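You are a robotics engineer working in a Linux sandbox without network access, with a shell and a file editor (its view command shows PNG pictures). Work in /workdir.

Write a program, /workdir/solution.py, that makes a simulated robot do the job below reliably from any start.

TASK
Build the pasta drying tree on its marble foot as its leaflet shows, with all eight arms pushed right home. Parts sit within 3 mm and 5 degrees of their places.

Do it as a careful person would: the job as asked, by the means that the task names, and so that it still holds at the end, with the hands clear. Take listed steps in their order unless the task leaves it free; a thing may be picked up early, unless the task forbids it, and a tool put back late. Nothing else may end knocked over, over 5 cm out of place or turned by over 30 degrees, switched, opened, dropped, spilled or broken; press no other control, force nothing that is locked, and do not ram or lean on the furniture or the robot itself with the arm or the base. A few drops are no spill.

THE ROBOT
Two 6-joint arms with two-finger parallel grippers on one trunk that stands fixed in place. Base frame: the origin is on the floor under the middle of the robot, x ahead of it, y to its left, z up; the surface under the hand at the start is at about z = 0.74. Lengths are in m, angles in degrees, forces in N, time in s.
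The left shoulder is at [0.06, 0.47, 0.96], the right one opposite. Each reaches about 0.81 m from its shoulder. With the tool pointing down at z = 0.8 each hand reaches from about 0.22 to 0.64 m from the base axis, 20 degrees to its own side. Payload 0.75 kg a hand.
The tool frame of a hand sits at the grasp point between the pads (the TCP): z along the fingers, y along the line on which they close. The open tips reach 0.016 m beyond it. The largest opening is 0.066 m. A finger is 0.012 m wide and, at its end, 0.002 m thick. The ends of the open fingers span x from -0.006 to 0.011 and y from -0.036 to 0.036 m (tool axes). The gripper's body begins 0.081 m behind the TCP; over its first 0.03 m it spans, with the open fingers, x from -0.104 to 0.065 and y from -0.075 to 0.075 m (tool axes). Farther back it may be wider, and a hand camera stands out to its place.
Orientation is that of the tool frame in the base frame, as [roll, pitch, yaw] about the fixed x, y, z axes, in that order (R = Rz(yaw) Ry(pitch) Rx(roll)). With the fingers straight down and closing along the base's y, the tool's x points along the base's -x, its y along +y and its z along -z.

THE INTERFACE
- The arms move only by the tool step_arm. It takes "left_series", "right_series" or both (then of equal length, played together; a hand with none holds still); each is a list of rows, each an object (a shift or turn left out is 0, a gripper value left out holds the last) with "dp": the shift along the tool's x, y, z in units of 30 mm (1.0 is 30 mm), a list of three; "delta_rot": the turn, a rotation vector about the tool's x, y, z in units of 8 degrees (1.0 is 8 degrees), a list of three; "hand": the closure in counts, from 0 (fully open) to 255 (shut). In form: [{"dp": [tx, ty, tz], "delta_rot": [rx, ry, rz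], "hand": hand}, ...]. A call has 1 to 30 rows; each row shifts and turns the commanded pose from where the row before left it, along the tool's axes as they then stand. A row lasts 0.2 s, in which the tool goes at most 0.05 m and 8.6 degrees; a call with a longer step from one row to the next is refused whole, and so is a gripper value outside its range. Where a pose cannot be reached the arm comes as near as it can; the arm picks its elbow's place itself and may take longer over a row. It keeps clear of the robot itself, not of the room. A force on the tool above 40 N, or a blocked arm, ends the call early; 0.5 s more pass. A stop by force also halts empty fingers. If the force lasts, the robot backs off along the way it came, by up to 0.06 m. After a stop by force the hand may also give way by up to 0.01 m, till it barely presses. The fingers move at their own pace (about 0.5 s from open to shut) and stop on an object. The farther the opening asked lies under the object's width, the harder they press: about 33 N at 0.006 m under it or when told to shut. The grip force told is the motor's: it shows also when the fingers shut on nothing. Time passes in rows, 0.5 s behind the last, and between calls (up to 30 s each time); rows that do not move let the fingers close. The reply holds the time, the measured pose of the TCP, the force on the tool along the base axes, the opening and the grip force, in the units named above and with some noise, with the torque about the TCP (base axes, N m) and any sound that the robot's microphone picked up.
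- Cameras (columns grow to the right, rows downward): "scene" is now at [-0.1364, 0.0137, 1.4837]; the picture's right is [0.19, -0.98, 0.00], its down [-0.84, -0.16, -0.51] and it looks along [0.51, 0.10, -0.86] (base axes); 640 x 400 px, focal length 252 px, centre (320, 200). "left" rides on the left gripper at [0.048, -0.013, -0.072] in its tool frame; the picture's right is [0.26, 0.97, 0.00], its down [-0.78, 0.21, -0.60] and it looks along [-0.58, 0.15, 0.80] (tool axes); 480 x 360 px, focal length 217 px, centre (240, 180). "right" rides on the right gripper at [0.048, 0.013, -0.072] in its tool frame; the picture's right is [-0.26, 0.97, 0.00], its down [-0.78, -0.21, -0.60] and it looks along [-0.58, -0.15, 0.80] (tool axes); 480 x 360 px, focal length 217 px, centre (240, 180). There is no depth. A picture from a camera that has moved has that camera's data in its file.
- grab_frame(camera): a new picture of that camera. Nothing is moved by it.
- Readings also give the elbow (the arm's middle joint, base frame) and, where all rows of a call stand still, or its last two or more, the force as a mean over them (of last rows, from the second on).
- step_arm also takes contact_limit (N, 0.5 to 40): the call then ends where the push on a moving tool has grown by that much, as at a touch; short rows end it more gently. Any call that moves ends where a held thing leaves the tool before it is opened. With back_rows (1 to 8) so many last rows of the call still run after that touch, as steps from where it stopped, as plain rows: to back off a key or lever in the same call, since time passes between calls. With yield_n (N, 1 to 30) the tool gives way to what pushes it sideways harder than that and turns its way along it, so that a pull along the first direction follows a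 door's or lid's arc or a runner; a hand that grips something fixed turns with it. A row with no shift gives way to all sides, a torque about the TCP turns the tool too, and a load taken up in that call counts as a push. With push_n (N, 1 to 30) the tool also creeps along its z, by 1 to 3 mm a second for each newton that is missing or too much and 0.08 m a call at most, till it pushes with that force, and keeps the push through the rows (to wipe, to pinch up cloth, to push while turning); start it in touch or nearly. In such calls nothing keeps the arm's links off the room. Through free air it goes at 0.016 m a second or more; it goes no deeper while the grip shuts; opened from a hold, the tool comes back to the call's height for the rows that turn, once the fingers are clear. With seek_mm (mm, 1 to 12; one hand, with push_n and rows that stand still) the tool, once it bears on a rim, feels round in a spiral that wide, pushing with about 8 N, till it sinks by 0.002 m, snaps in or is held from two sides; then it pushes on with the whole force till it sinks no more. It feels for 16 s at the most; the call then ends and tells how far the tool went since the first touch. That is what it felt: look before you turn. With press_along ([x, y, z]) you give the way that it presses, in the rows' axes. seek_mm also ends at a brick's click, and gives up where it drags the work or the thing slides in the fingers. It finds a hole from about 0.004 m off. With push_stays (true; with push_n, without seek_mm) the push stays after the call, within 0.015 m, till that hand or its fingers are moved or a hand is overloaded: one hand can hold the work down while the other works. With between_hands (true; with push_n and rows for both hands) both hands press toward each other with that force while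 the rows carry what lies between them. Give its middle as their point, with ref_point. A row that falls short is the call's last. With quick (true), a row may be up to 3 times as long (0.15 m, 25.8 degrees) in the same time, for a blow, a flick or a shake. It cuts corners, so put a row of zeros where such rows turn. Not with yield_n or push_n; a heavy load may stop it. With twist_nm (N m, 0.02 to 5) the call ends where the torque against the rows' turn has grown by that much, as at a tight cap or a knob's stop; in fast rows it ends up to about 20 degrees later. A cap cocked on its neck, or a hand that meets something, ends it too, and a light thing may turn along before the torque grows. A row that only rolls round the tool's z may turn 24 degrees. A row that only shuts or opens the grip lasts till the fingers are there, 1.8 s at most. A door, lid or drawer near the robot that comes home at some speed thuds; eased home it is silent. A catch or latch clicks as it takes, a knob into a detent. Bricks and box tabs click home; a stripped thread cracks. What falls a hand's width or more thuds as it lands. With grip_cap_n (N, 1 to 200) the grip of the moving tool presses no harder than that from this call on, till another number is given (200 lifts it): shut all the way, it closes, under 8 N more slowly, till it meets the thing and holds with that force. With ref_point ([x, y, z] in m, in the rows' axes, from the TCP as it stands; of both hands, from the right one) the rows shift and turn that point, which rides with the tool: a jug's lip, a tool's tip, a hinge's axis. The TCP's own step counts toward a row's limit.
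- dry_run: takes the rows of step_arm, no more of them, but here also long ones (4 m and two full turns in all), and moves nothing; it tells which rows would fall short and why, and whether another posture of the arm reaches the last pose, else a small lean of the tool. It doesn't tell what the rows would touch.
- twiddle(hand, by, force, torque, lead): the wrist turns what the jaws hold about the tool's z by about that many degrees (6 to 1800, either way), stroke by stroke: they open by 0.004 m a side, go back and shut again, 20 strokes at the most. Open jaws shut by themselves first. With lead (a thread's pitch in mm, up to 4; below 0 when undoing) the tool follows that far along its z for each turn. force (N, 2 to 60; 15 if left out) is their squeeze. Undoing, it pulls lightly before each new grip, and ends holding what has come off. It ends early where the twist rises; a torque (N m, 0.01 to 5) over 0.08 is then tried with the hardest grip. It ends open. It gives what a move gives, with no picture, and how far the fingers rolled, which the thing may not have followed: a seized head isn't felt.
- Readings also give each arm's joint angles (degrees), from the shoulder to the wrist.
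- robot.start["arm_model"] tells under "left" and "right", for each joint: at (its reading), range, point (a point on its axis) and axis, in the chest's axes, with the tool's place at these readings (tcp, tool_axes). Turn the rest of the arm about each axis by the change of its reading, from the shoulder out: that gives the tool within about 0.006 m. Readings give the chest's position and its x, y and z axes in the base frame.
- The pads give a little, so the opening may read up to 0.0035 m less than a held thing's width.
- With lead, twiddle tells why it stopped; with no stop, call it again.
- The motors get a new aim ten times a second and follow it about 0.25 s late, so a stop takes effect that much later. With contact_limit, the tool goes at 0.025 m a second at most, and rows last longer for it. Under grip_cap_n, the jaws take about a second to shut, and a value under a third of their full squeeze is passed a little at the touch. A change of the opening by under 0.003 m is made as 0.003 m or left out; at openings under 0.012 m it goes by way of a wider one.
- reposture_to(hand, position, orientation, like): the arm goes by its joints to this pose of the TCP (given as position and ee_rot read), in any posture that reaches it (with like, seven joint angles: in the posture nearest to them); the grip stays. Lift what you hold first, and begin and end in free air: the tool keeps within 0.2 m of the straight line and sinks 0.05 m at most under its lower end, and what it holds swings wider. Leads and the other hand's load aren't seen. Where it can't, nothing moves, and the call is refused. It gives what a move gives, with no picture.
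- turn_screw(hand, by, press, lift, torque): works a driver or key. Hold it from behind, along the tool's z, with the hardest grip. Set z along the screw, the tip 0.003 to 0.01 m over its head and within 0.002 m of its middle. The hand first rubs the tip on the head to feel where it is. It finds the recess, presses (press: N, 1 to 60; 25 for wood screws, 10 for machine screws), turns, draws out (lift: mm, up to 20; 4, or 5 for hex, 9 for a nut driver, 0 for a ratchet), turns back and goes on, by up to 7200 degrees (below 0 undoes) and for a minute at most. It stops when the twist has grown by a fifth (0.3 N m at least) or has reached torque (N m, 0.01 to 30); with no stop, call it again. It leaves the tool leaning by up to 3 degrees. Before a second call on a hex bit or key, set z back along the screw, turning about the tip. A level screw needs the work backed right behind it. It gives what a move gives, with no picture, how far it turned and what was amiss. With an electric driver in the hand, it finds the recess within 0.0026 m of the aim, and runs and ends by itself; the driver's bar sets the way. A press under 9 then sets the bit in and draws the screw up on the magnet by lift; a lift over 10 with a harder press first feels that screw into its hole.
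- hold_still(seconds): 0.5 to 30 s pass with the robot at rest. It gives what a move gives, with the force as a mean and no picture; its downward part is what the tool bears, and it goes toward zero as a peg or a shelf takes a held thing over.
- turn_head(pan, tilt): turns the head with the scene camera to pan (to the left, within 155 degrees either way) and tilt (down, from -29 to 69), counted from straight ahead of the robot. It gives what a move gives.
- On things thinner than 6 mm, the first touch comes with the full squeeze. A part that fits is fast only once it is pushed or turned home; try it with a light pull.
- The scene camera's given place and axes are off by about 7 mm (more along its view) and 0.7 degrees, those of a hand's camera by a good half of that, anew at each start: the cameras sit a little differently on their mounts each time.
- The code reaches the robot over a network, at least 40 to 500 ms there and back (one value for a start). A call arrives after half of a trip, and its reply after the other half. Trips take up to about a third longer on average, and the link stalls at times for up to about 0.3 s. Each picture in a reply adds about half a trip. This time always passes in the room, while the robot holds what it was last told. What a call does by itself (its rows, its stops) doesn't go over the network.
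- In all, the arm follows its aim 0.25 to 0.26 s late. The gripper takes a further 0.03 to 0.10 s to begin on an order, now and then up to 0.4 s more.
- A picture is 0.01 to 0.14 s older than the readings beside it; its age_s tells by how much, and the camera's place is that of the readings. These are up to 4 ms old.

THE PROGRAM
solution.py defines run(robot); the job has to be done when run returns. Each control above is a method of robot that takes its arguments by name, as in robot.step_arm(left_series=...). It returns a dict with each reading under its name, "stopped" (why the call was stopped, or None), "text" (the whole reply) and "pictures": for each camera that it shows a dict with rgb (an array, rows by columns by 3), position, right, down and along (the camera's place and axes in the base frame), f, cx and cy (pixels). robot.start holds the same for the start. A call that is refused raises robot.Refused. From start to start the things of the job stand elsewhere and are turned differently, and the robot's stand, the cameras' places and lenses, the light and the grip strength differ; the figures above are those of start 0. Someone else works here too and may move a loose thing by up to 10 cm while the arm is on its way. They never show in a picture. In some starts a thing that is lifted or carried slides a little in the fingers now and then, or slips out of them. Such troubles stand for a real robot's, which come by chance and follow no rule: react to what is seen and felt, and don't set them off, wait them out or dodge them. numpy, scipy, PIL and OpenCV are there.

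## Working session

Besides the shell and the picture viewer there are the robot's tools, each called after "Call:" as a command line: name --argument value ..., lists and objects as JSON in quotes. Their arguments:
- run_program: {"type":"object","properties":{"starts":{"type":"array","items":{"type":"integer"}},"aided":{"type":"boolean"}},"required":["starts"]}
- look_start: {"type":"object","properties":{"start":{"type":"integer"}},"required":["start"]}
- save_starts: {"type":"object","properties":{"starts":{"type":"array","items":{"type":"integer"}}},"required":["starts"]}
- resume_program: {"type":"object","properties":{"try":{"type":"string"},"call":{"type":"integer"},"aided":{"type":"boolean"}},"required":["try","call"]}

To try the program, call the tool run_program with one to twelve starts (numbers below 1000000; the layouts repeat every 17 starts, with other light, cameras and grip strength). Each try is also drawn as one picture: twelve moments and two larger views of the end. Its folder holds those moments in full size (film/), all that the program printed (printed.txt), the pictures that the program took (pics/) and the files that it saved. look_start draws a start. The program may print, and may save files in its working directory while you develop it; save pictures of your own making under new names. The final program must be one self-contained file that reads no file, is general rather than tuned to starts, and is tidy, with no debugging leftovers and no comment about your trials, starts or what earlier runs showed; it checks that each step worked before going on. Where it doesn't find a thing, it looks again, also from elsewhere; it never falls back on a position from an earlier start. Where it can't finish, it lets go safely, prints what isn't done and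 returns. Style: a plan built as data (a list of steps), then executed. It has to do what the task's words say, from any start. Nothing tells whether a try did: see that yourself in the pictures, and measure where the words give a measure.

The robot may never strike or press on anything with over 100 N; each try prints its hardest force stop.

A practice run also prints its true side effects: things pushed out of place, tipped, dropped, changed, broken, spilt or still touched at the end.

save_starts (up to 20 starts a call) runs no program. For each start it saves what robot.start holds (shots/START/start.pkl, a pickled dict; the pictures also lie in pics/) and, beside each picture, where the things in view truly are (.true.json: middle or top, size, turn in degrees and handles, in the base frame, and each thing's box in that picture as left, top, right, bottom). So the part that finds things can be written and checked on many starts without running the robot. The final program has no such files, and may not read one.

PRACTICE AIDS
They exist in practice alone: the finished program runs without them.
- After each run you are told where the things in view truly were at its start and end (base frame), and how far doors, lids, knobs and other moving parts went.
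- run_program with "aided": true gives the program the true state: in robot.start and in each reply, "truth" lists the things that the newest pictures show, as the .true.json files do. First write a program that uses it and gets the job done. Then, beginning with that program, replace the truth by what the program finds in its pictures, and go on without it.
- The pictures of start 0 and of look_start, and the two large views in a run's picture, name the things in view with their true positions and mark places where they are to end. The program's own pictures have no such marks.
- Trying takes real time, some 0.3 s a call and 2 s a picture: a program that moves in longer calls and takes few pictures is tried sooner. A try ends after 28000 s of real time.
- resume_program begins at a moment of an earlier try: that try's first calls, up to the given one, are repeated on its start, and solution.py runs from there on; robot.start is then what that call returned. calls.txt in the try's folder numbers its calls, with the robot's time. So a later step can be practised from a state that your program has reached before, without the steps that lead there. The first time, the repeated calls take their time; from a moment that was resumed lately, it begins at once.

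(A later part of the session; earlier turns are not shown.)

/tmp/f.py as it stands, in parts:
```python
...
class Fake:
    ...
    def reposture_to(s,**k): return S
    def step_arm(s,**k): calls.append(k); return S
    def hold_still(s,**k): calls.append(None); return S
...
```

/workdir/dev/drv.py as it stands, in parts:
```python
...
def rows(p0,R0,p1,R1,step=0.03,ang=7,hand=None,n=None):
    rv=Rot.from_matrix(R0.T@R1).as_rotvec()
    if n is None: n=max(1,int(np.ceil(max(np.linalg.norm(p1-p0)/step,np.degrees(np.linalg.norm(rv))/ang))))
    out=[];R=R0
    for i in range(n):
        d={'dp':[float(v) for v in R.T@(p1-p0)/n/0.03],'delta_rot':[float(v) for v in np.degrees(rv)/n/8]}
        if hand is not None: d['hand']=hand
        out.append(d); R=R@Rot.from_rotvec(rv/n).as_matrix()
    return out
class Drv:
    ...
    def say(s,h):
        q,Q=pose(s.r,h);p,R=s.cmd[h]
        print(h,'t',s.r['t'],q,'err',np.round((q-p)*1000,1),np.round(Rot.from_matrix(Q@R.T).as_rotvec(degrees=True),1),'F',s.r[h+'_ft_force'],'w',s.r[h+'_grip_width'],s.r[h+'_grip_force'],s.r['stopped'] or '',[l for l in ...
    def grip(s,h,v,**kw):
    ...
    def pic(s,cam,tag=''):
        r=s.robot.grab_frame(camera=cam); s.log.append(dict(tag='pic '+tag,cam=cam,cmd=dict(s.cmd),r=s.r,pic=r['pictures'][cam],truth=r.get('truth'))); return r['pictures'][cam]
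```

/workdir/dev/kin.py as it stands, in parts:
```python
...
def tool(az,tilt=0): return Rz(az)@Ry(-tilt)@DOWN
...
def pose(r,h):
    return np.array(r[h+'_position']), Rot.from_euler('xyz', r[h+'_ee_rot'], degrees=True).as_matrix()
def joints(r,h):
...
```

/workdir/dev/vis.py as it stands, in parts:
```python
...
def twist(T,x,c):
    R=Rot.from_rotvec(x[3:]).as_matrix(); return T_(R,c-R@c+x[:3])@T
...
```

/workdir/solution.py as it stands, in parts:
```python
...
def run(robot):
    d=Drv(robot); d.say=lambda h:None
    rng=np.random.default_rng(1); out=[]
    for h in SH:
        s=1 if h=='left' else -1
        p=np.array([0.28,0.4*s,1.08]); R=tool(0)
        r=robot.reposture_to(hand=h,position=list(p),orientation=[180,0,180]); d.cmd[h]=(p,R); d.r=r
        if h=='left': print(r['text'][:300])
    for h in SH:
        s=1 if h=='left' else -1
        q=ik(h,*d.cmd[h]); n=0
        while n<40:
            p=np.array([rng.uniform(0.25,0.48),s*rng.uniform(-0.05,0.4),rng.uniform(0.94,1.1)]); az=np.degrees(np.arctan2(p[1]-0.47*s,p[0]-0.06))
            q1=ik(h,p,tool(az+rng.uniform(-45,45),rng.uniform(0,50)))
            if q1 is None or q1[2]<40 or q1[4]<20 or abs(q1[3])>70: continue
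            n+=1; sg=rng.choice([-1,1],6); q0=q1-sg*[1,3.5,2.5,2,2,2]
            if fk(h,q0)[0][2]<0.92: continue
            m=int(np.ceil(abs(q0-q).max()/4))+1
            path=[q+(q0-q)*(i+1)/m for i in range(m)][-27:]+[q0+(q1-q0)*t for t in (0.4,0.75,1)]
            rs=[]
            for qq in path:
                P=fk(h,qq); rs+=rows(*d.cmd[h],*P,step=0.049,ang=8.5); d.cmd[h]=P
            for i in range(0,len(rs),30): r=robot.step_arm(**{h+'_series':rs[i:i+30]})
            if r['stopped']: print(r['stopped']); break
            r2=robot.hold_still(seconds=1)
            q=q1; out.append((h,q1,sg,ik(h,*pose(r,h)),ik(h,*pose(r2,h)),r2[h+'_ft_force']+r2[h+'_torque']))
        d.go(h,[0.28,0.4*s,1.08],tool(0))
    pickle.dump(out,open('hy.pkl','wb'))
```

View /workdir/pics/lay.png

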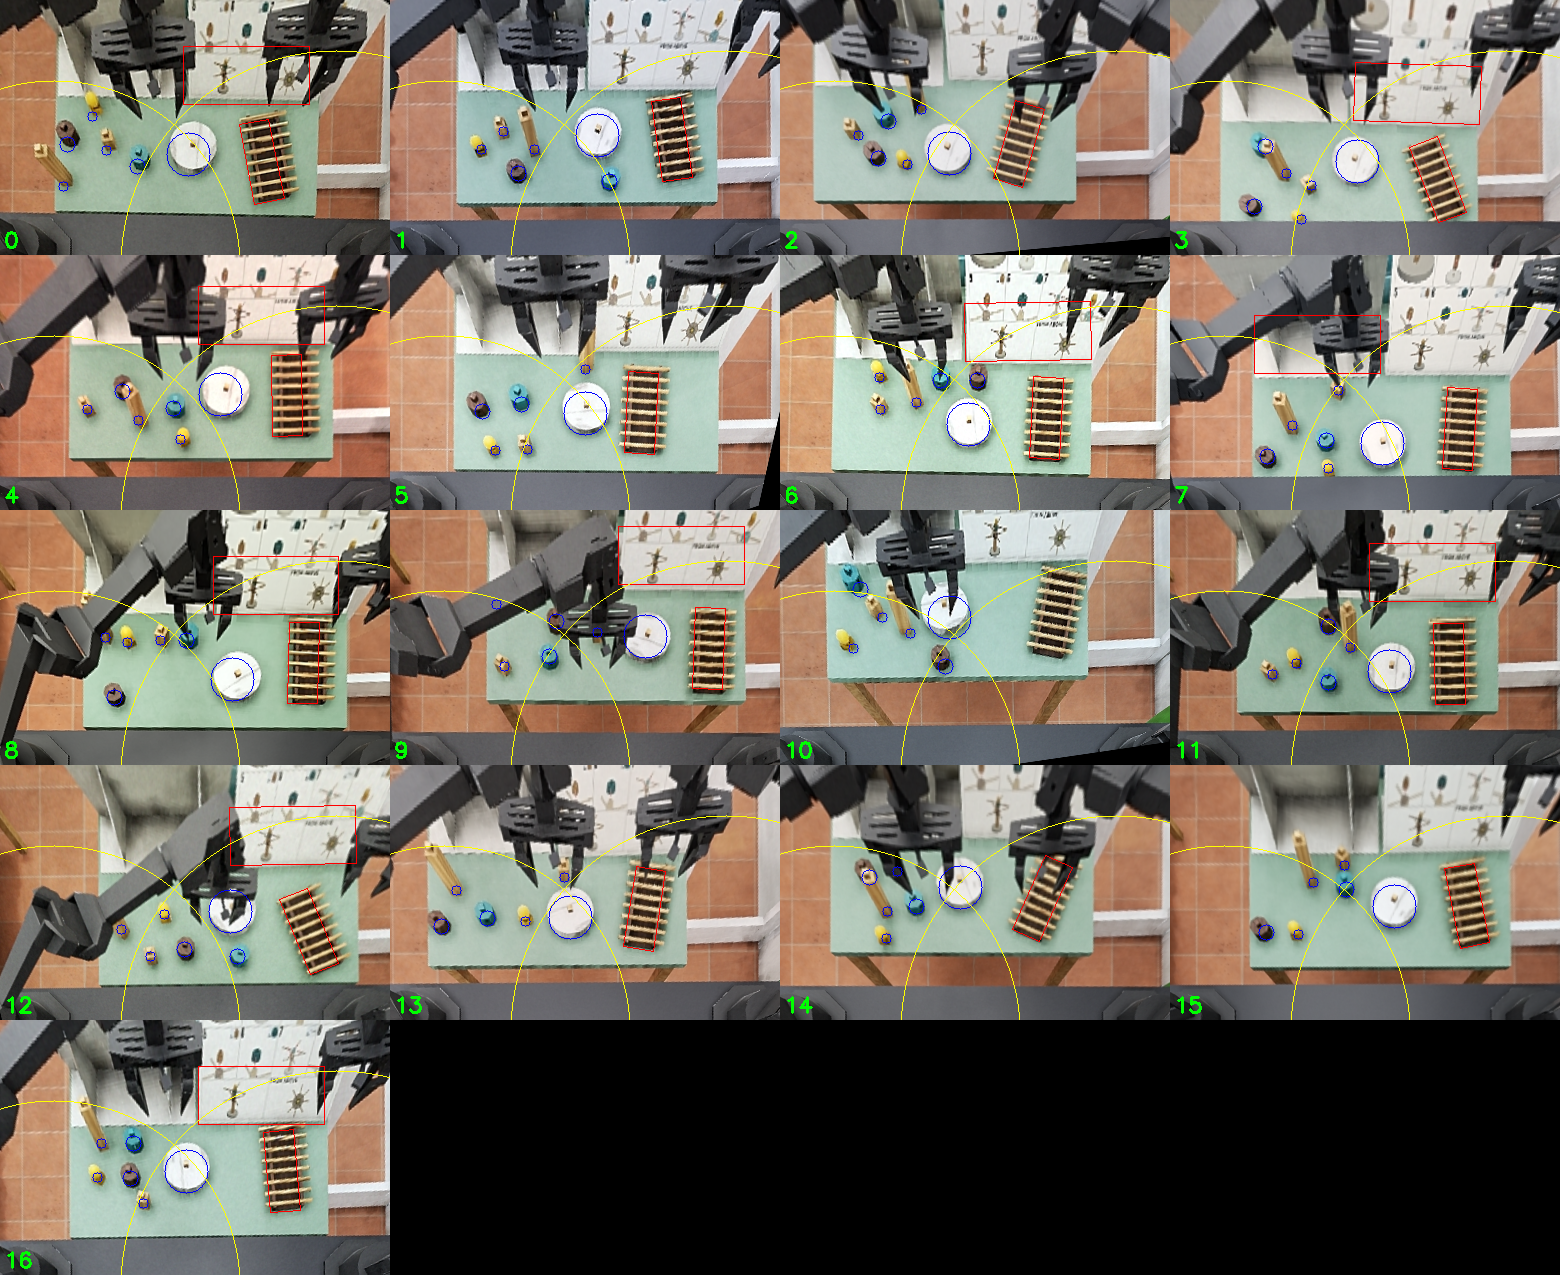

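```bash
cd /workdir; mkdir -p src; cat > src/10_geometry.py <<'E'
import cv2
import numpy as np

MM = 0.001
DEG = np.pi / 180
TABLE = 0.74
UP = np.array([0.0, 0.0, 1.0])


# ---------------------------------------------------------------- geometry

def unit(v):
    return v / (np.linalg.norm(v, axis=-1, keepdims=True) + 1e-15)


def spin(vector):
    """Rotation matrix of a rotation vector."""
    return cv2.Rodrigues(np.asarray(vector, float))[0]


def spin_of(R):
    """Rotation vector of a rotation matrix."""
    half = np.array([R[2, 1] - R[1, 2], R[0, 2] - R[2, 0], R[1, 0] - R[0, 1]]) / 2
    return half if np.trace(R) > 2.9999 else cv2.Rodrigues(np.ascontiguousarray(R))[0].ravel()


def about_y(degrees):
    return spin([0, degrees * DEG, 0])


def about_z(degrees):
    return spin([0, 0, degrees * DEG])


def frame(R=np.eye(3), p=(0, 0, 0)):
    T = np.eye(4)
    T[:3, :3], T[:3, 3] = R, p
    return T


def shift(*p):
    return frame(p=np.ravel(p))


def inverse(T):
    return frame(T[:3, :3].T, -T[:3, :3].T @ T[:3, 3])


def carry(T, points):
    return np.asarray(points) @ T[:3, :3].T + T[:3, 3]


def nudge(T, twist):
    """T shifted, and turned about its own origin, along its parent's axes."""
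    return frame(spin(twist[3:]) @ T[:3, :3], T[:3, 3] + twist[:3])


def gap(A, B):
    """The twist that nudges B into A."""
    return np.r_[A[:3, 3] - B[:3, 3], spin_of(A[:3, :3] @ B[:3, :3].T)]


def spatial(R, origin):
    """Maps a twist about origin, in the axes R, to one about the world's origin."""
    return np.block([[R, np.cross(origin, R.T).T], [np.zeros((3, 3)), R]])


def spread(mm, degrees):
    """Covariance of a pose with these deviations in place and turn."""
    return np.diag(np.r_[np.ones(3) * mm * MM, np.ones(3) * degrees * DEG] ** 2)


def heading(v):
    return np.arctan2(v[1], v[0]) / DEG


def level(degrees):
    return np.array([np.cos(degrees * DEG), np.sin(degrees * DEG), 0])


def wrap(degrees, period=360):
    return (degrees + period / 2) % period - period / 2


def pointing(p, azimuth, tilt):
    """Tool pose at p whose fingers close level and lean from straight down toward azimuth."""
    return frame(about_z(azimuth) @ about_y(-tilt) @ np.diag([-1.0, 1, -1]), p)
E
cat > src/20_shapes.py <<'E'


# ------------------------------------------------------------------ shapes

class Shape:
    """Convex solids about a z axis, with points along their edges."""

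    def __init__(self, height, radius):
        self.height, self.radius = height, radius
        self.rows, self.solids, self.hulls, self.ball = [], [], [], None

    def edge(self, a, b, face1, face2, soft=False, pitch=2 * MM, margin=MM):
        """A soft edge shows only where it is part of the outline."""
        length = np.linalg.norm(b - a)
        count = max(1, round((length - 2 * margin) / pitch))
        for k in range(count):
            t = (margin + (length - 2 * margin) * (k + 0.5) / count) / length
            self.rows.append(np.r_[a + (b - a) * t, (b - a) / length, face1, face2, soft])

    def solid(self, normals, corners):
        self.solids.append((normals, (corners @ normals.T).max(0)))
        self.hulls.append(corners)

    def prism(self, sides, profile, soft=(), pitch=2 * MM):
        """profile lists (radius, z) in mm from the bottom up; many sides make it round."""
        profile = np.array(profile) * MM
        angle = 2 * np.pi * np.arange(sides) / sides
        corner = np.c_[np.cos(angle + np.pi / sides), np.sin(angle + np.pi / sides)]
        corner /= np.cos(np.pi / sides) if sides <= 8 else 1
        rings = [np.c_[r * corner, np.full(sides, z)] for r, z in profile]
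        walls = [unit(np.c_[dz * np.cos(angle), dz * np.sin(angle), np.full(sides, -dr)])
                 for dr, dz in np.diff(profile, axis=0)]
        faces = [np.tile(-UP, (sides, 1)), *walls, np.tile(UP, (sides, 1))]
        for j, ring in enumerate(rings):
            for i in range(sides):
                self.edge(ring[i - 1], ring[i], faces[j][i], faces[j + 1][i], j in soft, pitch,
                          MM if sides <= 8 else 0)
                if j < len(walls) and profile[j + 1, 1] - profile[j, 1] > 3 * MM:
                    self.edge(ring[i], rings[j + 1][i], walls[j][i], walls[j][(i + 1) % sides],
                              sides > 8, pitch)
        self.solid(np.vstack([*walls, UP, -UP]), np.vstack(rings))
        return self

    def tenon(self):
        z = self.height / MM
        return self.prism(4, [(8, z), (8, z + 13.5), (6.5, z + 15)], soft=(2,))

    def holes(self, first):
        for out in (level(first + 90 * k) for k in range(4)):
            side = np.cross(UP, out)
            for a in np.arange(16) * np.pi / 8:
                point = out * self.radius + UP * HOLE_Z + HOLE_R * (np.cos(a) * side + np.sin(a) * UP)
                self.rows.append(np.r_[point, np.cos(a) * UP - np.sin(a) * side, out, out, False])
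        return self

    def sphere(self, z, radius):
        self.ball = (UP * z, radius)
        k = np.arange(60) + 0.5
        rise, angle = 1 - k / 30, np.pi * (1 + 5 ** 0.5) * k
        normals = np.c_[np.sqrt(1 - rise ** 2)[:, None] * np.c_[np.cos(angle), np.sin(angle)], rise]
        self.solid(normals, UP * z + normals * radius * 0.97)
        return self

    def hides(self, eye, points, grow=0.0):
        """Which points lie behind this shape as seen from eye."""
        rays, hidden = points - eye, np.zeros(len(points), bool)
        for normals, offsets in self.solids:
            rate = rays @ normals.T
            t = (offsets + grow - normals @ eye) / np.where(abs(rate) < 1e-12, 1e-12, rate)
            enter = np.where(rate < 0, t, 0).max(1).clip(0)
            leave = np.where(rate >= 0, t, 1).min(1).clip(None, 1)
            hidden |= (leave - enter) * np.linalg.norm(rays, axis=1) > 1.2 * MM
        return hidden

    def outline(self, eye):
        """The edge points that show from eye, and the edges' directions."""
        rows = self.rows = np.asarray(self.rows)
        sight = unit(eye - rows[:, :3])
        a, b = (sight * rows[:, 6:9]).sum(1), (sight * rows[:, 9:12]).sum(1)
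        rows = rows[np.where(rows[:, 12] > 0, a * b < 0, np.maximum(a, b) > 0.04), :6]
        if self.ball:
            centre, radius = self.ball
            toward, ratio = unit(eye - centre), radius / np.linalg.norm(eye - centre)
            u = unit(np.cross(toward, [0.01, 0, 1]))
            angle = np.arange(48)[:, None] * np.pi / 24
            out = np.cos(angle) * u + np.sin(angle) * np.cross(toward, u)
            rim = centre + radius * (toward * ratio + out * np.sqrt(1 - ratio ** 2))
            rows = np.vstack([rows, np.c_[rim, np.cross(toward, out)]])
        rows = rows[~self.hides(eye, rows[:, :3], -0.1 * MM)] if self.solids else rows
        return rows[:, :3], rows[:, 3:]


def block(sides, radius, height):
    return Shape(height * MM, radius * MM).prism(sides, [(radius, 0), (radius, height)])


HOLE_Z, HOLE_R = 25 * MM, 5.4 * MM
ARM_LENGTH = 150 * MM
SHAPES = {
    "foot": Shape(26 * MM, 75 * MM).prism(96, [(75, 3), (75, 24), (73, 26)], (1, 2), 5 * MM).tenon(),
    "column": block(4, 17, 130).tenon(),
    "dark hub": block(8, 28, 36).tenon().holes(45),
    "spacer": block(4, 17, 40).tenon(),
    "teal hub": block(8, 28, 36).tenon().holes(0),
    "finial": block(4, 17, 18).sphere(35 * MM, 18 * MM),
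    "arm": Shape(ARM_LENGTH, 5 * MM).prism(20, [(4, -75), (5, -74), (5, 74), (4, 75)], (0, 1, 2, 3), 3 * MM),
}

# A finger in the tool frame (mm, y outward from its pad): its hulls, and the edges that its camera sees.
FINGER_HULLS = [
    np.array([[-3.3, 0, 17], [5, 0, 17], [6, 2.3, 17], [-3.3, 2.3, 17], [-26.5, 6.5, -49], [-26, 28, -49],
              [17.5, 5.6, -39.5], [17, 24.7, -34.7]]) * MM,
    np.array([[x, y, z] for y in (6, 31) for x, z in
              ((-27, -49), (-27, -70), (18, -39), (24, -43), (27.5, -49), (27, -70))]) * MM]
FINGER_EDGES = np.array([
    [[6.37, 2.32, 17.16], [17.01, 24.63, -34.67]], [[-3.08, 0.13, 16.7], [-26.54, 6.56, -49.13]],
    [[-3.08, 0.13, 16.7], [4.4, 0.08, 16.57]], [[0.22, 2.12, -0.85], [-19.35, 7.42, -55.51]],
    [[0.22, 2.12, -0.85], [9.1, 5.94, -42.89]]]) * MM


def both_fingers(points, width):
    return [(points + [0, width / 2, 0]) * [1, sign, 1] for sign in (1, -1)]


def finger_shape(width, edges=FINGER_EDGES):
    shape = Shape(0, 30 * MM)
    for a, b in np.concatenate(both_fingers(edges, width)):
        shape.edge(a, b, [1, 0, 0], [0, 0, -1], pitch=2.5 * MM, margin=2.5 * MM)
    return shape
E
cat > src/30_view.py <<'E'


# ---------------------------------------------------------------- pictures

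class View:
    """A picture, with the means to lay shapes over its edges. Poses are in the camera's frame."""

    def __init__(self, picture):
        self.rgb, self.f = picture["rgb"], picture["f"]
        self.centre = np.array([picture["cx"], picture["cy"]]) - 0.5
        self.tones = cv2.GaussianBlur(np.log(self.rgb.astype(np.float32) + 40) * 100, (0, 0), 0.7)
        self.free = np.ones(self.rgb.shape[:2], bool)
        self.slopes = None

    def pixels(self, points):
        return points[..., :2] / np.maximum(points[..., 2:], 5 * MM) * self.f + self.centre

    def sample(self, image, pixels):
        """Values of image at pixels; 0 outside the picture."""
        at = np.round(pixels).astype(int)
        inside = ((at >= 3) & (at < np.array(self.free.shape[::-1]) - 3)).all(-1)
        return np.where(inside, image[at[..., 1] * inside, at[..., 0] * inside], 0)

    def cover(self, hulls, grow=0):
        """The part of the picture that these convex hulls fill."""
        mask = np.zeros(self.free.shape, np.uint8)
        for hull in hulls:
            if hull[:, 2].max() > 0.01:
                cv2.fillConvexPoly(mask, cv2.convexHull(np.round(self.pixels(hull)).astype(np.int32)), 1)
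        return cv2.dilate(mask, cv2.getStructuringElement(cv2.MORPH_ELLIPSE, (2 * grow + 1,) * 2)) > 0

    def edges(self, shape, T, others=()):
        """The shape's visible edge points, their pixels and the edges' normals in the picture."""
        points, along = shape.outline(inverse(T)[:3, 3])
        points, along = carry(T, points), along @ T[:3, :3].T
        shown = (points[:, 2] > 0.02) & (self.sample(self.free, self.pixels(points)) > 0)
        for other, there in others:
            back = inverse(there)
            shown[shown] = ~other.hides(back[:3, 3], carry(back, points[shown]), 0.8 * MM)
        points, along = points[shown], along[shown]
        pixels = self.pixels(points)
        tangent = unit(self.pixels(points + 1e-4 * along) - pixels)
        return points, pixels, np.c_[-tangent[:, 1], tangent[:, 0]]

    def match(self, pixels, normals, reach):
        """Offset and strength of the likeliest edge within reach of each pixel."""
        steps = np.arange(-reach - 1.5, reach + 1.51, 0.5)
        line = pixels[:, None] + steps[:, None] * normals[:, None]
        profile = 0
        for aside in (-1, 0, 1):
            at = (line + aside * normals[:, None, ::-1] * [1, -1]).astype(np.float32)
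            profile += cv2.remap(self.tones, at, None, cv2.INTER_CUBIC, borderMode=cv2.BORDER_REPLICATE) / 3
        slope = np.linalg.norm(profile[:, 2:] - profile[:, :-2], axis=2)
        before, here, after = slope[:, :-2], slope[:, 1:-1], slope[:, 2:]
        offset = steps[2:-2] + 0.25 * np.clip((before - after) / np.minimum(before - 2 * here + after, -1e-6), -1, 1)
        strength = np.where((here >= before) & (here > after), here, 0)
        best = np.arange(len(pixels)), (np.sqrt(strength) * np.exp(-0.8 * (offset / reach) ** 2)).argmax(1)
        return offset[best], strength[best]

    def fit(self, shape, T, expected, doubt, others=(), reaches=(5, 4, 3, 2.5, 2, 2)):
        """Refines T against the edges, given the pose expected with the covariance doubt.

        Returns the pose, the share of the edge points that were found there, their number,
        and the edges' information matrix and remaining pull.
        """
        prior = np.linalg.inv(doubt)
        for reach in reaches:
            points, pixels, normals = self.edges(shape, T, others)
            if len(points) < 12:
                return T, 0.0, 0, None, None
            offset, strength = self.match(pixels, normals, reach)
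            depth = points[:, 2:]
            rate = self.f * np.c_[normals / depth, -(normals * points[:, :2]).sum(1, keepdims=True) / depth ** 2]
            J = np.c_[rate, np.cross(points - T[:3, 3], rate)]
            trust = np.clip(strength / 12, 0, 1) * (strength > 2) / (0.3 * reach) ** 2
            step, pull = np.zeros(6), prior @ gap(expected, T)
            for width in (0.5, 0.5, 0.25, 0.25, 0.25):
                weight = trust / (1 + ((offset - J @ step) / (width * reach)) ** 2) ** 2
                information = J.T @ (J * weight[:, None])
                step = np.linalg.solve(information + prior, J.T @ (weight * offset) + pull)
            T = nudge(T, step)
        rest = offset - J @ step
        share = np.mean((abs(rest) < 0.8) & (strength > 3))
        return T, share, len(points), information, J.T @ (weight * rest)

    def search(self, shape, poses, span, others=()):
        """Slides each pose up to span pixels over the picture; returns them best first."""
        if self.slopes is None:
            soft = cv2.GaussianBlur(self.tones, (0, 0), 0.8)
            dx, dy = cv2.Sobel(soft, -1, 1, 0) / 8, cv2.Sobel(soft, -1, 0, 1) / 8
            maps = []
            for c, s, _ in (level(22.5 * k).astype(np.float32) for k in range(8)):
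                across = (np.linalg.norm(dx * c + dy * s, axis=2) - np.linalg.norm(dy * c - dx * s, axis=2)).clip(0)
                across = np.where(self.free, across / (across + 5), 0.15).astype(np.float32)
                maps.append(cv2.GaussianBlur(cv2.dilate(across, np.ones((3, 3))), (0, 0), 1))
            self.slopes = np.pad(maps, ((0, 0), (60, 60), (60, 60)))
        span, found = int(min(span, 60)), []
        for T in poses:
            points, pixels, normals = self.edges(shape, T, others)
            if len(points) < 12:
                continue
            kinds = np.round(np.arctan2(normals[:, 1], normals[:, 0]) * 8 / np.pi).astype(int) % 8
            score = sum(self.slopes[kind, y - span:y + span + 1, x - span:x + span + 1]
                        for kind, (x, y) in zip(kinds, np.round(pixels).astype(int) + 60)) / len(points)
            down, right = np.array(np.unravel_index(score.argmax(), score.shape)) - span
            ray = points.mean(0) / points[:, 2].mean()
            swing = np.cross(unit(ray), unit(ray + np.array([right, down, 0]) / self.f))
            found.append((score.max(), frame(spin(swing)) @ T))
        return [T for _, T in sorted(found, key=lambda entry: -entry[0])]
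E
cat > src/40_belief.py <<'E'


# ------------------------------------------------------------------ belief

class Belief:
    """A Kalman filter over a tree of frames: the arms' errors, the cameras and the parts."""

    def __init__(self):
        self.nodes, self.P = [], np.zeros((0, 0))

    def add(self, node):
        self.nodes.append(node)
        self.P = np.pad(self.P, (0, 6))
        return slice(len(self.P) - 6, len(self.P))

    def relative(self, node, other):
        """The pose of node in other's frame, and how it varies with the filter's state."""
        T, there = node.world(), other.world()
        axes = spatial(there[:3, :3], T[:3, 3])
        return inverse(there) @ T, np.linalg.solve(axes, node.rates() - other.rates())

    def learn(self, node, other, T, information, pull=np.zeros(6)):
        """Takes in that node was measured at T in other's frame."""
        done = np.zeros(len(self.P))
        for _ in range(3):
            now, G = self.relative(node, other)
            gain = self.P @ G.T @ np.linalg.inv(np.eye(6) + information @ G @ self.P @ G.T)
            change = gain @ (information @ (gap(T, now) + G @ done) + pull)
            for each in self.nodes:
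                each.correct((change - done)[each.states])
            done = change
        self.P -= gain @ information @ G @ self.P
        self.P = (self.P + self.P.T) / 2


class Node:
    """A frame whose pose on its parent is known with some doubt."""

    def __init__(self, belief, parent=None, T=np.eye(4), doubt=spread(0, 0)):
        self.belief, self.states = belief, belief.add(self)
        self.place(parent, T, doubt)

    def place(self, parent, T, doubt):
        self.parent, self.T = parent, T
        P = self.belief.P
        P[self.states], P[:, self.states] = 0, 0
        P[self.states, self.states] = doubt

    def blur(self, doubt):
        self.belief.P[self.states, self.states] += doubt

    def hand_over(self, parent):
        """Hangs the frame on another parent without moving it."""
        self.T, G = self.belief.relative(self, parent)
        F = np.eye(len(self.belief.P))
        F[self.states] = G
        self.parent, self.belief.P = parent, F @ self.belief.P @ F.T

    def correct(self, change):
        self.T = nudge(self.T, change)

    def world(self):
        return self.T if self.parent is None else self.parent.world() @ self.T

    def own_rates(self):
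        return spatial(self.parent.world()[:3, :3], self.world()[:3, 3])

    def rates(self):
        """The frame's twist in the world for a change in each of the filter's states."""
        if self.parent is None:
            return np.zeros((6, len(self.belief.P)))
        rates = self.parent.rates()
        rates[:, self.states] = self.own_rates()
        return rates

    @property
    def at(self):
        return self.world()[:3, 3]


class Part(Node):
    def __init__(self, belief, name, kind):
        super().__init__(belief)
        self.name, self.kind, self.shape = name, kind, SHAPES[kind]


class Linkage(Node):
    """An arm's six joints; its states are the errors of their readings."""

    UPPER, FORE, HAND = np.array([0.06, 0, 0.3]), 0.3, 0.2
    LOW, HIGH = np.array([-170, -100, 10, -172, 8, -172]), np.array([170, 66, 170, 172, 122, 172])

    def __init__(self, belief, base):
        super().__init__(belief, base, doubt=np.diag(np.array([1.2, 0.7, 0.7, 3, 2, 3]) * DEG) ** 2)
        self.read, self.errors = np.zeros(6), np.zeros(6)

    @classmethod
    def links(cls, q):
        """Axis and a point on it for each joint, and the tool's pose, from the shoulder."""
        turret = about_z(q[0])
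        fore = turret @ about_y(q[1] + q[2])
        elbow = turret @ about_y(q[1]) @ cls.UPPER
        wrist = elbow + fore[:, 2] * cls.FORE
        rolled = fore @ about_z(q[3])
        R = rolled @ about_y(q[4]) @ about_z(q[5])
        axes = np.array([UP, turret[:, 1], turret[:, 1], fore[:, 2], rolled[:, 1], R[:, 2]])
        points = np.array([0 * UP, 0 * UP, elbow, wrist, wrist, wrist])
        return axes, points, frame(R, wrist + R[:, 2] * cls.HAND)

    @classmethod
    def solve(cls, T):
        """Joint angles for a tool pose from the shoulder; None if it is out of reach."""
        wrist = T[:3, 3] - cls.HAND * T[:3, 2]
        upper, kink = np.linalg.norm(cls.UPPER), np.arctan2(cls.UPPER[0], cls.UPPER[2])
        cosine = (wrist @ wrist - upper ** 2 - cls.FORE ** 2) / (2 * upper * cls.FORE)
        if abs(cosine) > 1:
            return None
        bend = np.arccos(cosine)
        lean = np.arctan2(np.hypot(*wrist[:2]), wrist[2])
        lean -= np.arctan2(cls.FORE * np.sin(bend), upper + cls.FORE * cosine)
        M = (about_z(heading(wrist)) @ about_y((lean + bend) / DEG)).T @ T[:3, :3]
        return np.array([heading(wrist) * DEG, lean - kink, bend + kink, np.arctan2(M[1, 2], M[0, 2]),
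                         np.arccos(np.clip(M[2, 2], -1, 1)), np.arctan2(M[2, 1], -M[2, 0])]) / DEG

    def correct(self, change):
        self.errors = self.errors + change / DEG

    def world(self):
        return self.parent.world() @ self.links(self.read + self.errors)[2]

    def own_rates(self):
        axes, points, _ = self.links(self.read + self.errors)
        base = self.parent.world()
        axes = axes @ base[:3, :3].T
        return np.c_[np.cross(carry(base, points), axes), axes].T
E
cat > src/50_arm.py <<'E'


# -------------------------------------------------------------------- arms

class Trouble(Exception):
    """A step did not work out."""


class Arm:
    """One arm. Poses are true ones: the known errors of its readings and its friction are made up for."""

    WOBBLE = spread(0.5, 0.3)

    def __init__(self, cell, side):
        self.cell, self.robot, self.side = cell, cell.robot, side
        self.sign = 1 if side == "left" else -1
        self.shoulder = shift(0.06, 0.47 * self.sign, 0.96)
        belief = cell.belief
        self.linkage = Linkage(belief, Node(belief, cell.room, self.shoulder, spread(8, 0.15)))
        self.tool = Node(belief, self.linkage, doubt=self.WOBBLE)
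        right, down = [0.256 * self.sign, 0.9667, 0], [-0.7756, 0.2055 * self.sign, -0.5968]
        mount = frame(spin(spin_of(np.c_[right, down, np.cross(right, down)])), [0.048, -0.013 * self.sign, -0.0725])
        self.camera = Node(belief, self.tool, mount, spread(3.5, 0.3))
        self.aim, self.read, self.width = None, None, 0.066
        self.way, self.trim = np.ones(6), np.zeros((2, 6))

    def take(self, reply):
        """Takes in the readings of a reply."""
        roll, pitch, yaw = reply[self.side + "_ee_rot"]
        read = frame(about_z(yaw) @ about_y(pitch) @ spin([roll * DEG, 0, 0]), reply[self.side + "_position"])
        if self.read is not None:
            moved = gap(read, self.read)
            keep = np.exp(-np.linalg.norm(moved[:3]) / 0.5 - np.linalg.norm(moved[3:]) / 2)
            P, states = self.cell.belief.P, self.tool.states
            P[states] *= keep
            P[:, states] *= keep
            self.tool.blur(self.WOBBLE * (1 - keep ** 2))
            self.tool.T = nudge(np.eye(4), keep * gap(self.tool.T, np.eye(4)))
        self.read, self.width = read, reply[self.side + "_grip_width"]
        self.force = np.array(reply[self.side + "_ft_force"])
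        self.linkage.read = Linkage.solve(inverse(self.shoulder) @ read)

    @property
    def pose(self):
        return self.tool.world()

    def joints_for(self, T):
        """The readings at which the tool truly is at T; None if it can't get there."""
        q = Linkage.solve(inverse(self.linkage.parent.world()) @ T @ inverse(self.tool.T))
        if q is None:
            return None
        q = q - self.linkage.errors
        return q if ((q > Linkage.LOW) & (q < Linkage.HIGH)).all() else None

    def lag(self, q, way):
        """How far each joint rests from its command, under gravity, after moving this way."""
        load = np.sin(q[1] * DEG + 0.2) + 0.6 * np.sin((q[1] + q[2]) * DEG)
        lean = Linkage.links(q)[2][:3, 2] @ level(q[0])
        sag = np.array([0, 0.05 + 1.05 * load + 0.2 * lean, 0.45, -0.4 * np.sin(q[3] * DEG), 0.15 * lean, 0])
        friction = np.array([0.11, 0.5 + 0.5 * load, 0.32, 0.15, 0.2, 0.2])
        return sag - way * friction + np.where(way > 0, *self.trim)

    def aims_for(self, path):
        """The commands that lead the joints through a list of readings."""
        last, aims = self.linkage.read, []
        for q in path:
            self.way = np.where(abs(q - last) > 0.02, np.sign(q - last), self.way)
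            aims.append(self.shoulder @ Linkage.links(q - self.lag(q, self.way))[2])
            last = q
        return aims

    def send(self, aims, **options):
        """Commands these poses, a row each. Returns why the arm was stopped, if it was."""
        rows = []
        for aim in aims:
            step = gap(aim, self.aim)
            count = int(max(np.linalg.norm(step[:3]) / 0.045, np.linalg.norm(step[3:]) / (8 * DEG))) + 1
            for _ in range(count):
                axes = self.aim[:3, :3].T
                self.aim = nudge(self.aim, step / count)
                rows.append({"dp": (axes @ step[:3] / count / 0.03).tolist(),
                             "delta_rot": (axes @ step[3:] / count / (8 * DEG)).tolist()})
        for k in range(0, len(rows), 30):
            reply = self.cell.take(self.robot.step_arm(**{self.side + "_series": rows[k:k + 30]}, **options))
            if reply["stopped"]:
                self.aim = self.read
                return reply["stopped"]
        return None

    def line(self, T, pace, start=None):
        """Joint readings along the straight way to T, pace apart."""
        start = self.pose if start is None else start
        step = gap(T, start)
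        count = int(max(np.linalg.norm(step[:3]), np.linalg.norm(step[3:]) * 0.25) / pace) + 1
        path = [self.joints_for(nudge(start, step * k / count)) for k in range(1, count + 1)]
        if any(q is None for q in path):
            raise Trouble(f"the {self.side} arm can't reach a pose")
        return path

    def follow(self, path, **options):
        return self.send(self.aims_for(path), **options)

    def glide(self, T, pace=0.025, **options):
        return self.follow(self.line(T, pace), **options)

    def settle(self, T, within=0.4 * MM, tries=6):
        """Homes in on T through free air, learning the joints' friction on the way."""
        goal = self.line(T, 1.0)[-1]
        for _ in range(tries):
            miss = gap(T, self.pose)
            if np.linalg.norm(miss[:3]) < within and np.linalg.norm(miss[3:]) * 0.06 < within:
                return True
            if self.send(self.aims_for(self.line(T, 0.01)) + [self.shoulder @ Linkage.links(goal - self.lag(goal, self.way))[2]] * 2):
                return False
            self.trim[(self.way < 0).astype(int), np.arange(6)] += np.clip(self.linkage.read - goal, -0.3, 0.3)
        return False

    def grip(self, width, **options):
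        count = int(np.clip(255 * (1 - width / 0.066), 0, 255))
        self.cell.take(self.robot.step_arm(**{self.side + "_series": [{"hand": count}, {}, {}]}, **options))

    def reset(self, T):
        """Goes to a read pose by the joints, which also makes the commanded pose known."""
        R = T[:3, :3]
        angles = [heading([R[2, 2], R[2, 1]]), -np.arcsin(R[2, 0]) / DEG, heading(R[:, 0])]
        self.cell.take(self.robot.reposture_to(hand=self.side, position=T[:3, 3].tolist(), orientation=angles))
        self.aim = T
E
cat > src/60_cell.py <<'E'


# --------------------------------------------------------------- work cell

class Cell:
    """The robot, and what it knows of the parts."""

    def __init__(self, robot):
        self.robot, self.belief = robot, Belief()
        self.room = Node(self.belief)
        self.left, self.right = self.arms = Arm(self, "left"), Arm(self, "right")
        self.parts = {}
        self.take(robot.start)

    def take(self, reply):
        for arm in self.arms:
            arm.take(reply)
        self.reply = reply
        return reply

    def wait(self, seconds=0.5):
        self.take(self.robot.hold_still(seconds=seconds))

    def picture(self, arm):
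        """A picture from this hand, with both hands' fingers masked."""
        self.wait()
        view = View(self.robot.grab_frame(camera=arm.side)["pictures"][arm.side])
        view.camera = arm.camera
        for each in self.arms:
            T = inverse(arm.camera.world()) @ each.pose
            hulls = [carry(T, side) for hull in FINGER_HULLS for side in both_fingers(hull, each.width)]
            view.free &= ~view.cover(hulls, 3)
        return view

    def calibrate(self, arm):
        """Finds how the hand's camera sits, from the open fingers in its picture."""
        view = self.picture(arm)
        view.free[:] = True
        T, G = self.belief.relative(arm.tool, arm.camera)
        points, _, normals = view.edges(finger_shape(arm.width, FINGER_EDGES[:3]), T)
        dark = cv2.GaussianBlur((view.rgb.max(2) < 90).astype(np.float32), (0, 0), 1.5)
        shifts = np.mgrid[-12:13, -12:13, -12:13].reshape(3, -1).T * MM
        pixels = view.pixels(points[::2] + shifts[:, None])
        contrast = abs(view.sample(dark, pixels + 2.5 * normals[::2]) - view.sample(dark, pixels - 2.5 * normals[::2]))
        start = shift(shifts[contrast.mean(1).argmax()]) @ T
        T, share, _, information, pull = view.fit(finger_shape(arm.width), start, T, G @ self.belief.P @ G.T + spread(0.1, 0.01))
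        self.belief.learn(arm.tool, arm.camera, T, information, pull)
        return share

    def blockers(self, view, part):
        back = inverse(view.camera.world())
        return [(other.shape, back @ other.world()) for other in self.parts.values()
                if other is not part and other.parent is not None]

    def measure(self, view, part, turns=(0,), least=0.5):
        """Fits the part in the picture and learns from it. Returns whether it was seen."""
        expected, G = self.belief.relative(part, view.camera)
        doubt = G @ self.belief.P @ G.T
        others = self.blockers(view, part)
        span = 3 * view.f * np.sqrt(doubt[0, 0] + doubt[1, 1]) / max(expected[2, 3], 0.05)
        starts = [expected]
        if span > 6:
            starts = view.search(part.shape, [expected @ frame(about_z(a)) for a in turns], span, others)[:3]
        fits = [view.fit(part.shape, T, expected, doubt + spread(0.3, 0.3), others) for T in starts]
        T, share, count, information, pull = max(fits, key=lambda fit: fit[1], default=(None, 0, 0, None, None))
        self.noted(view, part, T, expected, share, count, others)
        if share < least:
            return False
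        ray, distance = unit(T[:3, 3]), np.linalg.norm(T[:3, 3])
        floor = spread(0.15 * distance / view.f / MM, 0.2)
        floor[:3, :3] += np.outer(ray, ray) * (0.15 * distance ** 2 / view.f / part.shape.radius) ** 2
        damp = np.linalg.inv(np.eye(6) + information @ floor)
        self.belief.learn(part, view.camera, T, damp @ information, damp @ pull)
        return True

    def noted(self, *what):
        pass
E
cat > dev/dbg.py <<'E'
# development helpers, appended to the program for experiments
import pickle, os, sys
np.set_printoptions(precision=1, suppress=True, linewidth=200)
NAMES={'marble foot':'foot','tall column':'column','dark hub':'dark hub','short spacer':'spacer','teal hub':'teal hub','ball finial':'finial'}
def mmdeg(x): return np.r_[x[:3]/MM,x[3:]/DEG]
class Dbg:
    n=0; views=[]; verbose=True
def _noted(self,view,part,T,expected,share,count,others):
    if not hasattr(view,'dbg'):
        Dbg.n+=1; view.dbg=Dbg.n; view.im=cv2.resize(view.rgb[:,:,::-1],None,fx=3,fy=3,interpolation=cv2.INTER_CUBIC)
    if T is None or count==0: return
    for p in view.edges(part.shape,T,others)[1]: cv2.circle(view.im,tuple(int(v) for v in np.round((p+0.5)*3-0.5)),1,(0,0,255),-1)
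    cv2.imwrite('fit%03d.jpg'%view.dbg,view.im[::-1,::-1])
    if Dbg.verbose: print('  fit',view.dbg,part.name,'share %.2f n %d'%(share,count),mmdeg(gap(T,expected)))
Cell.noted=_noted
def say(cell,arm,tag,T=None):
    r=cell.reply; s=[l for l in r['text'].split('\n') if 'sound' in l.lower() or 'heard' in l.lower()]
    print(tag,'t%.0f'%r['t'],arm.side[0],arm.pose[:3,3]/MM,'' if T is None else mmdeg(gap(arm.pose,T)),'F',arm.force,'w%.1f'%(arm.width/MM),r[arm.side+'_grip_force'],r['stopped'] or '',s or '')
def truth(cell):
    out={}
    for cam in ('scene','left','right'):
        for t in cell.robot.grab_frame(camera=cam).get('truth',[]): out[(t['name'],tuple(t['centre']))]=t
    return list(out.values())
def tell(cell,names):
    for t in truth(cell):
        if any(n in t['name'] for n in names) and (t['name']!='drying arm' or t['centre'][2]>0.77): print('   true',t['name'],t['centre'],t['yaw'],t['tilt'])
def from_truth(cell):
    for t in truth(cell):
        if t['name'] in NAMES:
            n=NAMES[t['name']]; p=cell.parts.get(n) or Part(cell.belief,n,n); cell.parts[n]=p
            p.place(cell.room,frame(about_z(t['yaw']),t['centre'][:2]+[TABLE]),spread(np.array([1,1,0.1]),np.array([0.05,0.05,1])))
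def keep(cell,name):
    r=cell.robot; cell.robot=None
    for a in cell.arms: a.robot=None
    import types
    state=dict(P=cell.belief.P,nodes=[dict(T=n.T,parent=None if n.parent is None else cell.belief.nodes.index(n.parent),errors=getattr(n,'errors',None),name=getattr(n,'name',None),kind=getattr(n,'kind',None)) for n in cell.belief.nodes],
       arms=[dict(aim=a.aim,way=a.way,trim=a.trim) for a in cell.arms],extra=getattr(cell,'extra',None))
    pickle.dump(state,open(name+'.pkl','wb')); cell.robot=r
    for a in cell.arms: a.robot=r
    print('kept',name,'t',cell.reply['t'])
def restore(cell,path):
    s=pickle.load(open(path,'rb')); B=cell.belief
    for d in s['nodes'][len(B.nodes):]:
        if d['name']: cell.parts[d['name']]=Part(B,d['name'],d['kind'])
        else: Node(B)
    for n,d in zip(B.nodes,s['nodes']):
        n.T=d['T']; n.parent=None if d['parent'] is None else B.nodes[d['parent']]
        if d['errors'] is not None: n.errors=d['errors']
    B.P=s['P']; cell.extra=s['extra']
    for a,d in zip(cell.arms,s['arms']): a.__dict__.update(d)
E
cat > tools/exp.sh <<'E'
#!/bin/bash
# builds solution.py from the core and an experiment file
cd /workdir; cat src/[1-6]*.py dev/dbg.py "$@" > solution.py; python -c "import solution"
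E
chmod +x tools/exp.sh
cat > dev/e1.py <<'E'
def travel(arm,T,pace=6):
    q0,q1=arm.linkage.read,arm.joints_for(T); n=int(abs(q1-q0).max()/pace)+1
    return arm.follow([q0+(q1-q0)*k/n for k in range(1,n+1)])
def pick_az(arm,part,period=90,near=None):
    yaw=heading(part.world()[:3,0]); rad=heading(part.at-arm.shoulder[:3,3]) if near is None else near
    return rad+wrap(yaw-rad,period)
def stack(cell,part,below,gz,tilt=35):
    L=cell.left
    az=pick_az(L,part); G=pointing(part.at+UP*gz,az,tilt); print('grasp',part.name,az,L.joints_for(G))
    L.grip(0.066); travel(L,shift(0,0,0.06)@G@shift(0,0,-0.09))
    v=cell.picture(L); cell.measure(v,part)
    L.glide(G@shift(0,0,-0.05)); v=cell.picture(L); cell.measure(v,part)
    G=pointing(part.at+UP*gz,pick_az(L,part),tilt); L.settle(G@shift(0,0,-0.04)); say(cell,L,'pre',G@shift(0,0,-0.04))
    L.glide(G@shift(0,0,0.008),0.008); say(cell,L,'in',G@shift(0,0,0.008)); 
    L.grip(0); say(cell,L,'shut',G@shift(0,0,0.008))
    part.hand_over(L.tool); part.blur(spread(1.5,1.5)); 
    L.glide(shift(0,0,0.03)@L.pose,0.01); v=cell.picture(L); cell.measure(v,part); print('in hand',part.T[:3,3]/MM,part.T[:3,:3].round(3).tolist())
    seat=lambda: below.world()@shift(0,0,below.shape.height)
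    azp=pick_az(L,below)
    k=min(range(4),key=lambda k:abs(wrap(heading(-(seat()@frame(about_z(90*k))@inverse(part.T))[:3,0])-azp)))
    goal=lambda h: seat()@frame(about_z(90*k),[0,0,h])@inverse(part.T)
    L.glide(shift(0,0,max(0,goal(0.05)[2,3]-L.pose[2,3]))@L.pose)
    travel(L,goal(0.05)); print('place q',L.linkage.read)
    for h in (0.05,0.025,0.018):
        L.settle(goal(h)); say(cell,L,'over',goal(h)); v=cell.picture(L); cell.measure(v,part); cell.measure(v,below)
    L.settle(goal(0.018)); say(cell,L,'over',goal(0.018))
    path=L.line(goal(-0.03),0.002); aims=L.aims_for(path); done=False
    for i in range(0,len(aims),2):
        stop=L.send(aims[i:i+2]); say(cell,L,'down %d'%(18-2*i-4),goal(0))
        if stop or L.force[2]>32: break
    v=cell.picture(L); part.blur(spread(1.5,1.5)); cell.measure(v,part); cell.measure(v,below); print('seat',mmdeg(gap(part.world(),seat()@frame(about_z(90*k)))))
    L.send(L.aims_for([L.linkage.read+0.03*np.sign(L.joints_for(shift(0,0,0.005)@L.pose)-L.linkage.read)])); say(cell,L,'relax',goal(0))
    L.grip(0.066); part.place(below,frame(about_z(90*k),[0,0,below.shape.height]),spread(0.5,0.5))
    L.glide(L.pose@shift(0,0,-0.06),0.01); v=cell.picture(L); cell.measure(v,part); cell.measure(v,below)
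    L.glide(shift(0,0,0.05)@L.pose)
    tell(cell,[part.name,'foot'])
def run(robot):
    cell=Cell(robot); L,R=cell.arms; P=cell.parts
    for a in cell.arms:
        a.reset(pointing([0.3,0.3*a.sign,1.04],0,0)); print('cal',cell.calibrate(a),mmdeg(gap(a.camera.T,np.eye(4)))[:3])
    from_truth(cell); Dbg.verbose=False
    for a,T in ((L,pointing([0.32,0.25,0.97],-20,0)),(L,pointing([0.35,0.15,0.92],-60,20)),(L,pointing([0.3,0.2,0.95],30,10)),(L,pointing([0.3,0.3,1.0],0,0)),
                (R,pointing([0.32,-0.1,0.92],40,0)),(R,pointing([0.3,-0.05,0.9],70,30)),(R,pointing([0.3,-0.1,0.92],0,0)),(R,pointing([0.3,-0.3,1.0],0,0))):
        travel(a,T); v=cell.picture(a)
        print([cell.measure(v,p) for p in sorted(P.values(),key=lambda p:-p.shape.radius)],a.linkage.errors,(a.linkage.parent.at-a.shoulder[:3,3])/MM)
    Dbg.verbose=True; keep(cell,'cal')
    stack(cell,P['column'],P['foot'],0.09); keep(cell,'column')
    stack(cell,P['dark hub'],P['column'],0.022); keep(cell,'hub')
E
tools/exp.sh dev/e1.py
```

```text
(no output)
```

Call:
run_program --starts '[2]' --aided true

```text
start 2: the program ran to its end; ended at 216 s after 167 calls; force stops 1, the hardest at 40 N; side effects: none; picture: runs/007_start2/film.png
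truly, at the start (base frame, m): marble foot middle [0.437, 0.084, 0.76], turned -116.0 degrees; tall column middle [0.584, 0.178, 0.812], turned -52.0 degrees; dark hub middle [0.422, 0.321, 0.765], turned 42.0 degrees; short spacer middle [0.498, 0.39, 0.767], turned -93.0 degrees; teal hub middle [0.546, 0.29, 0.765], turned 43.0 degrees; ball finial middle [0.4, 0.226, 0.766], turned 70.0 degrees; drying arm middle [0.352, -0.114, 0.761], turned 0.0 degrees; drying arm middle [0.386, -0.123, 0.761], turned 0.0 degrees; drying arm middle [0.419, -0.133, 0.761], turned 0.0 degrees; drying arm middle [0.453, -0.142, 0.761], turned 0.0 degrees; drying arm middle [0.487, -0.152, 0.761], turned 0.0 degrees; drying arm middle [0.521, -0.161, 0.761], turned 0.0 degrees; drying arm middle [0.554, -0.171, 0.761], turned 0.0 degrees; drying arm middle [0.588, -0.18, 0.761], turned 0.0 degrees; arm rest middle [0.47, -0.147, 0.75], turned -106.0 degrees
truly, at the end (base frame, m): marble foot middle [0.437, 0.084, 0.76], turned -116.0 degrees; tall column middle [0.437, 0.084, 0.838], turned -26.0 degrees; dark hub middle [0.437, 0.083, 0.921], turned 64.0 degrees; short spacer middle [0.498, 0.39, 0.767], turned -93.0 degrees; teal hub middle [0.546, 0.29, 0.765], turned 43.0 degrees; ball finial middle [0.4, 0.226, 0.766], turned 70.0 degrees; drying arm middle [0.352, -0.114, 0.761], turned 0.0 degrees; drying arm middle [0.386, -0.123, 0.761], turned 0.0 degrees; drying arm middle [0.419, -0.133, 0.761], turned 0.0 degrees; drying arm middle [0.453, -0.142, 0.761], turned 0.0 degrees; drying arm middle [0.487, -0.152, 0.761], turned 0.0 degrees; drying arm middle [0.521, -0.161, 0.761], turned 0.0 degrees; drying arm middle [0.554, -0.171, 0.761], turned 0.0 degrees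; drying arm middle [0.588, -0.18, 0.761], turned 0.0 degrees; arm rest middle [0.47, -0.147, 0.75], turned -106.0 degrees; leaflet middle [0.768, -0.129, 0.873], turned -91.0 degrees
 are from after the stop); the commanded pose is now the measured one 
  fit 19 dark hub share 0.77 n 197 [-0.5  1.6  2.1  0.1 -0.3  0.6]
in hand [13.5  0.6 13.8] [[0.002, 0.81, -0.587], [1.0, -0.004, -0.002], [-0.005, -0.587, -0.81]]
place q [-50.2  16.3  92.7  20.1  39.3 -41.8]
over t163 l [434.5  78.9 964.4] [-6.7 -2.4 -1.2 -0.2  0.6  0.5] F [-8.2 12.  -2.6] w55.9 2.1  
  fit 20 dark hub share 0.67 n 198 [ 0.1 -0.1  0.1  0.2 -0.3  0.1]
  fit 20 column share 0.79 n 150 [-0.1 -0.5  1.  -0.2 -0.1 -0.1]
over t174 l [442.2  81.7 953.3] [ 1.5  0.2 12.6 -1.  -0.7  0.1] F [ 0.2 -0.5 -8.8] w55.9 2.7  
  fit 21 dark hub share 0.79 n 196 [ 0.  -0.1 -0.  -0.9 -0.4 -0. ]
  fit 21 column share 0.83 n 126 [ 0.2 -0.7  0.2  0.3  0.1 -0.2]
over t184 l [439.2  83.  936.5] [-1.8  1.6  2.9 -0.2 -0.1 -0.1] F [ 10.5 -15.1  -2.8] w55.9 2.9  
  fit 22 dark hub share 0.50 n 196 [-0.2  0.2  0.  -0.1 -0.1 -0.5]
  fit 22 column share 1.00 n 87 [ 0.1 -0.3  0.9  0.1  0.1 -0.1]
over t194 l [439.9  81.8 931.9] [-1.3  0.4 -1.6  0.1  0.2  0.1] F [ 7.6 -9.7 -6.3] w55.9 2.2  
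down 14 t195 l [440.6  82.1 928.5] [-0.4  0.7 12.9  0.1  0.2 -0. ] F [ 1.2 -1.9  5.5] w55.9 2.8  
down 10 t196 l [440.7  82.3 924.5] [-0.4  0.9  8.9  0.1  0.3 -0.1] F [ 0.8 -2.1  5.1] w55.9 2.8  
down 6 t198 l [440.8  82.  920.8] [-0.3  0.6  5.3  0.   0.3 -0.1] F [ 1.4 -3.6  4.9] w55.9 2.8  
down 2 t199 l [440.6  81.8 917.2] [-0.4  0.5  1.7  0.   0.3 -0.1] F [ 1.4 -2.1  5. ] w55.9 2.7  
down -2 t200 l [441.6  81.8 913.8] [ 0.6  0.4 -1.7 -0.1  0.2 -0.2] F [ 0.6 -2.2  5.7] w55.9 2.5  
down -6 t201 l [442.9  81.8 911.7] [ 1.8  0.4 -3.9 -0.2 -0.2  0.3] F [-2.1  2.7  5.5] w56.0 3.1  
down -10 t202 l [442.9  81.7 909.4] [ 1.9  0.3 -6.2 -0.1 -0.3  0.2] F [ 0.5 -3.   7.8] w56.0 2.8  
down -14 t204 l [443.1  81.2 905.6] [ 2.1 -0.1 -9.9 -0.1 -0.3  0.3] F [ 1.8 -1.6  8. ] w56.0 3.4  
down -18 t205 l [442.4  82.4 897.6] [  1.4   1.1 -17.9   0.2  -0.2   0.2] F [-1.8  4.2 -2.7] w54.7 0.3 stopped in row 2 (left hand): the held thing left the tool; the commanded pose is now the measured one 
  fit 23 dark hub share 0.37 n 185 [-2.   5.5 -1.9 -1.4 -1.   0.2]
  fit 23 column share 1.00 n 59 [ 0.1  0.   0.3  0.1 -0.1 -0.2]
seat [  1.4   0.9 -17.7   0.3  -0.2   0.2]
relax t208 l [453.4  76.3 913.2] [12.4 -5.1 -2.3 -1.4 -1.   0.6] F [-3.5  2.6 -5.7] w54.7 0.1  
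  fit 24 dark hub share 0.83 n 270 [-0.2 -0.1  0.3 -0.2 -0.1  0.4]
   true marble foot [0.437, 0.084, 0.76] -116.0 0
   true dark hub [0.437, 0.083, 0.921] 64.0 0
kept hub t 214.3
```

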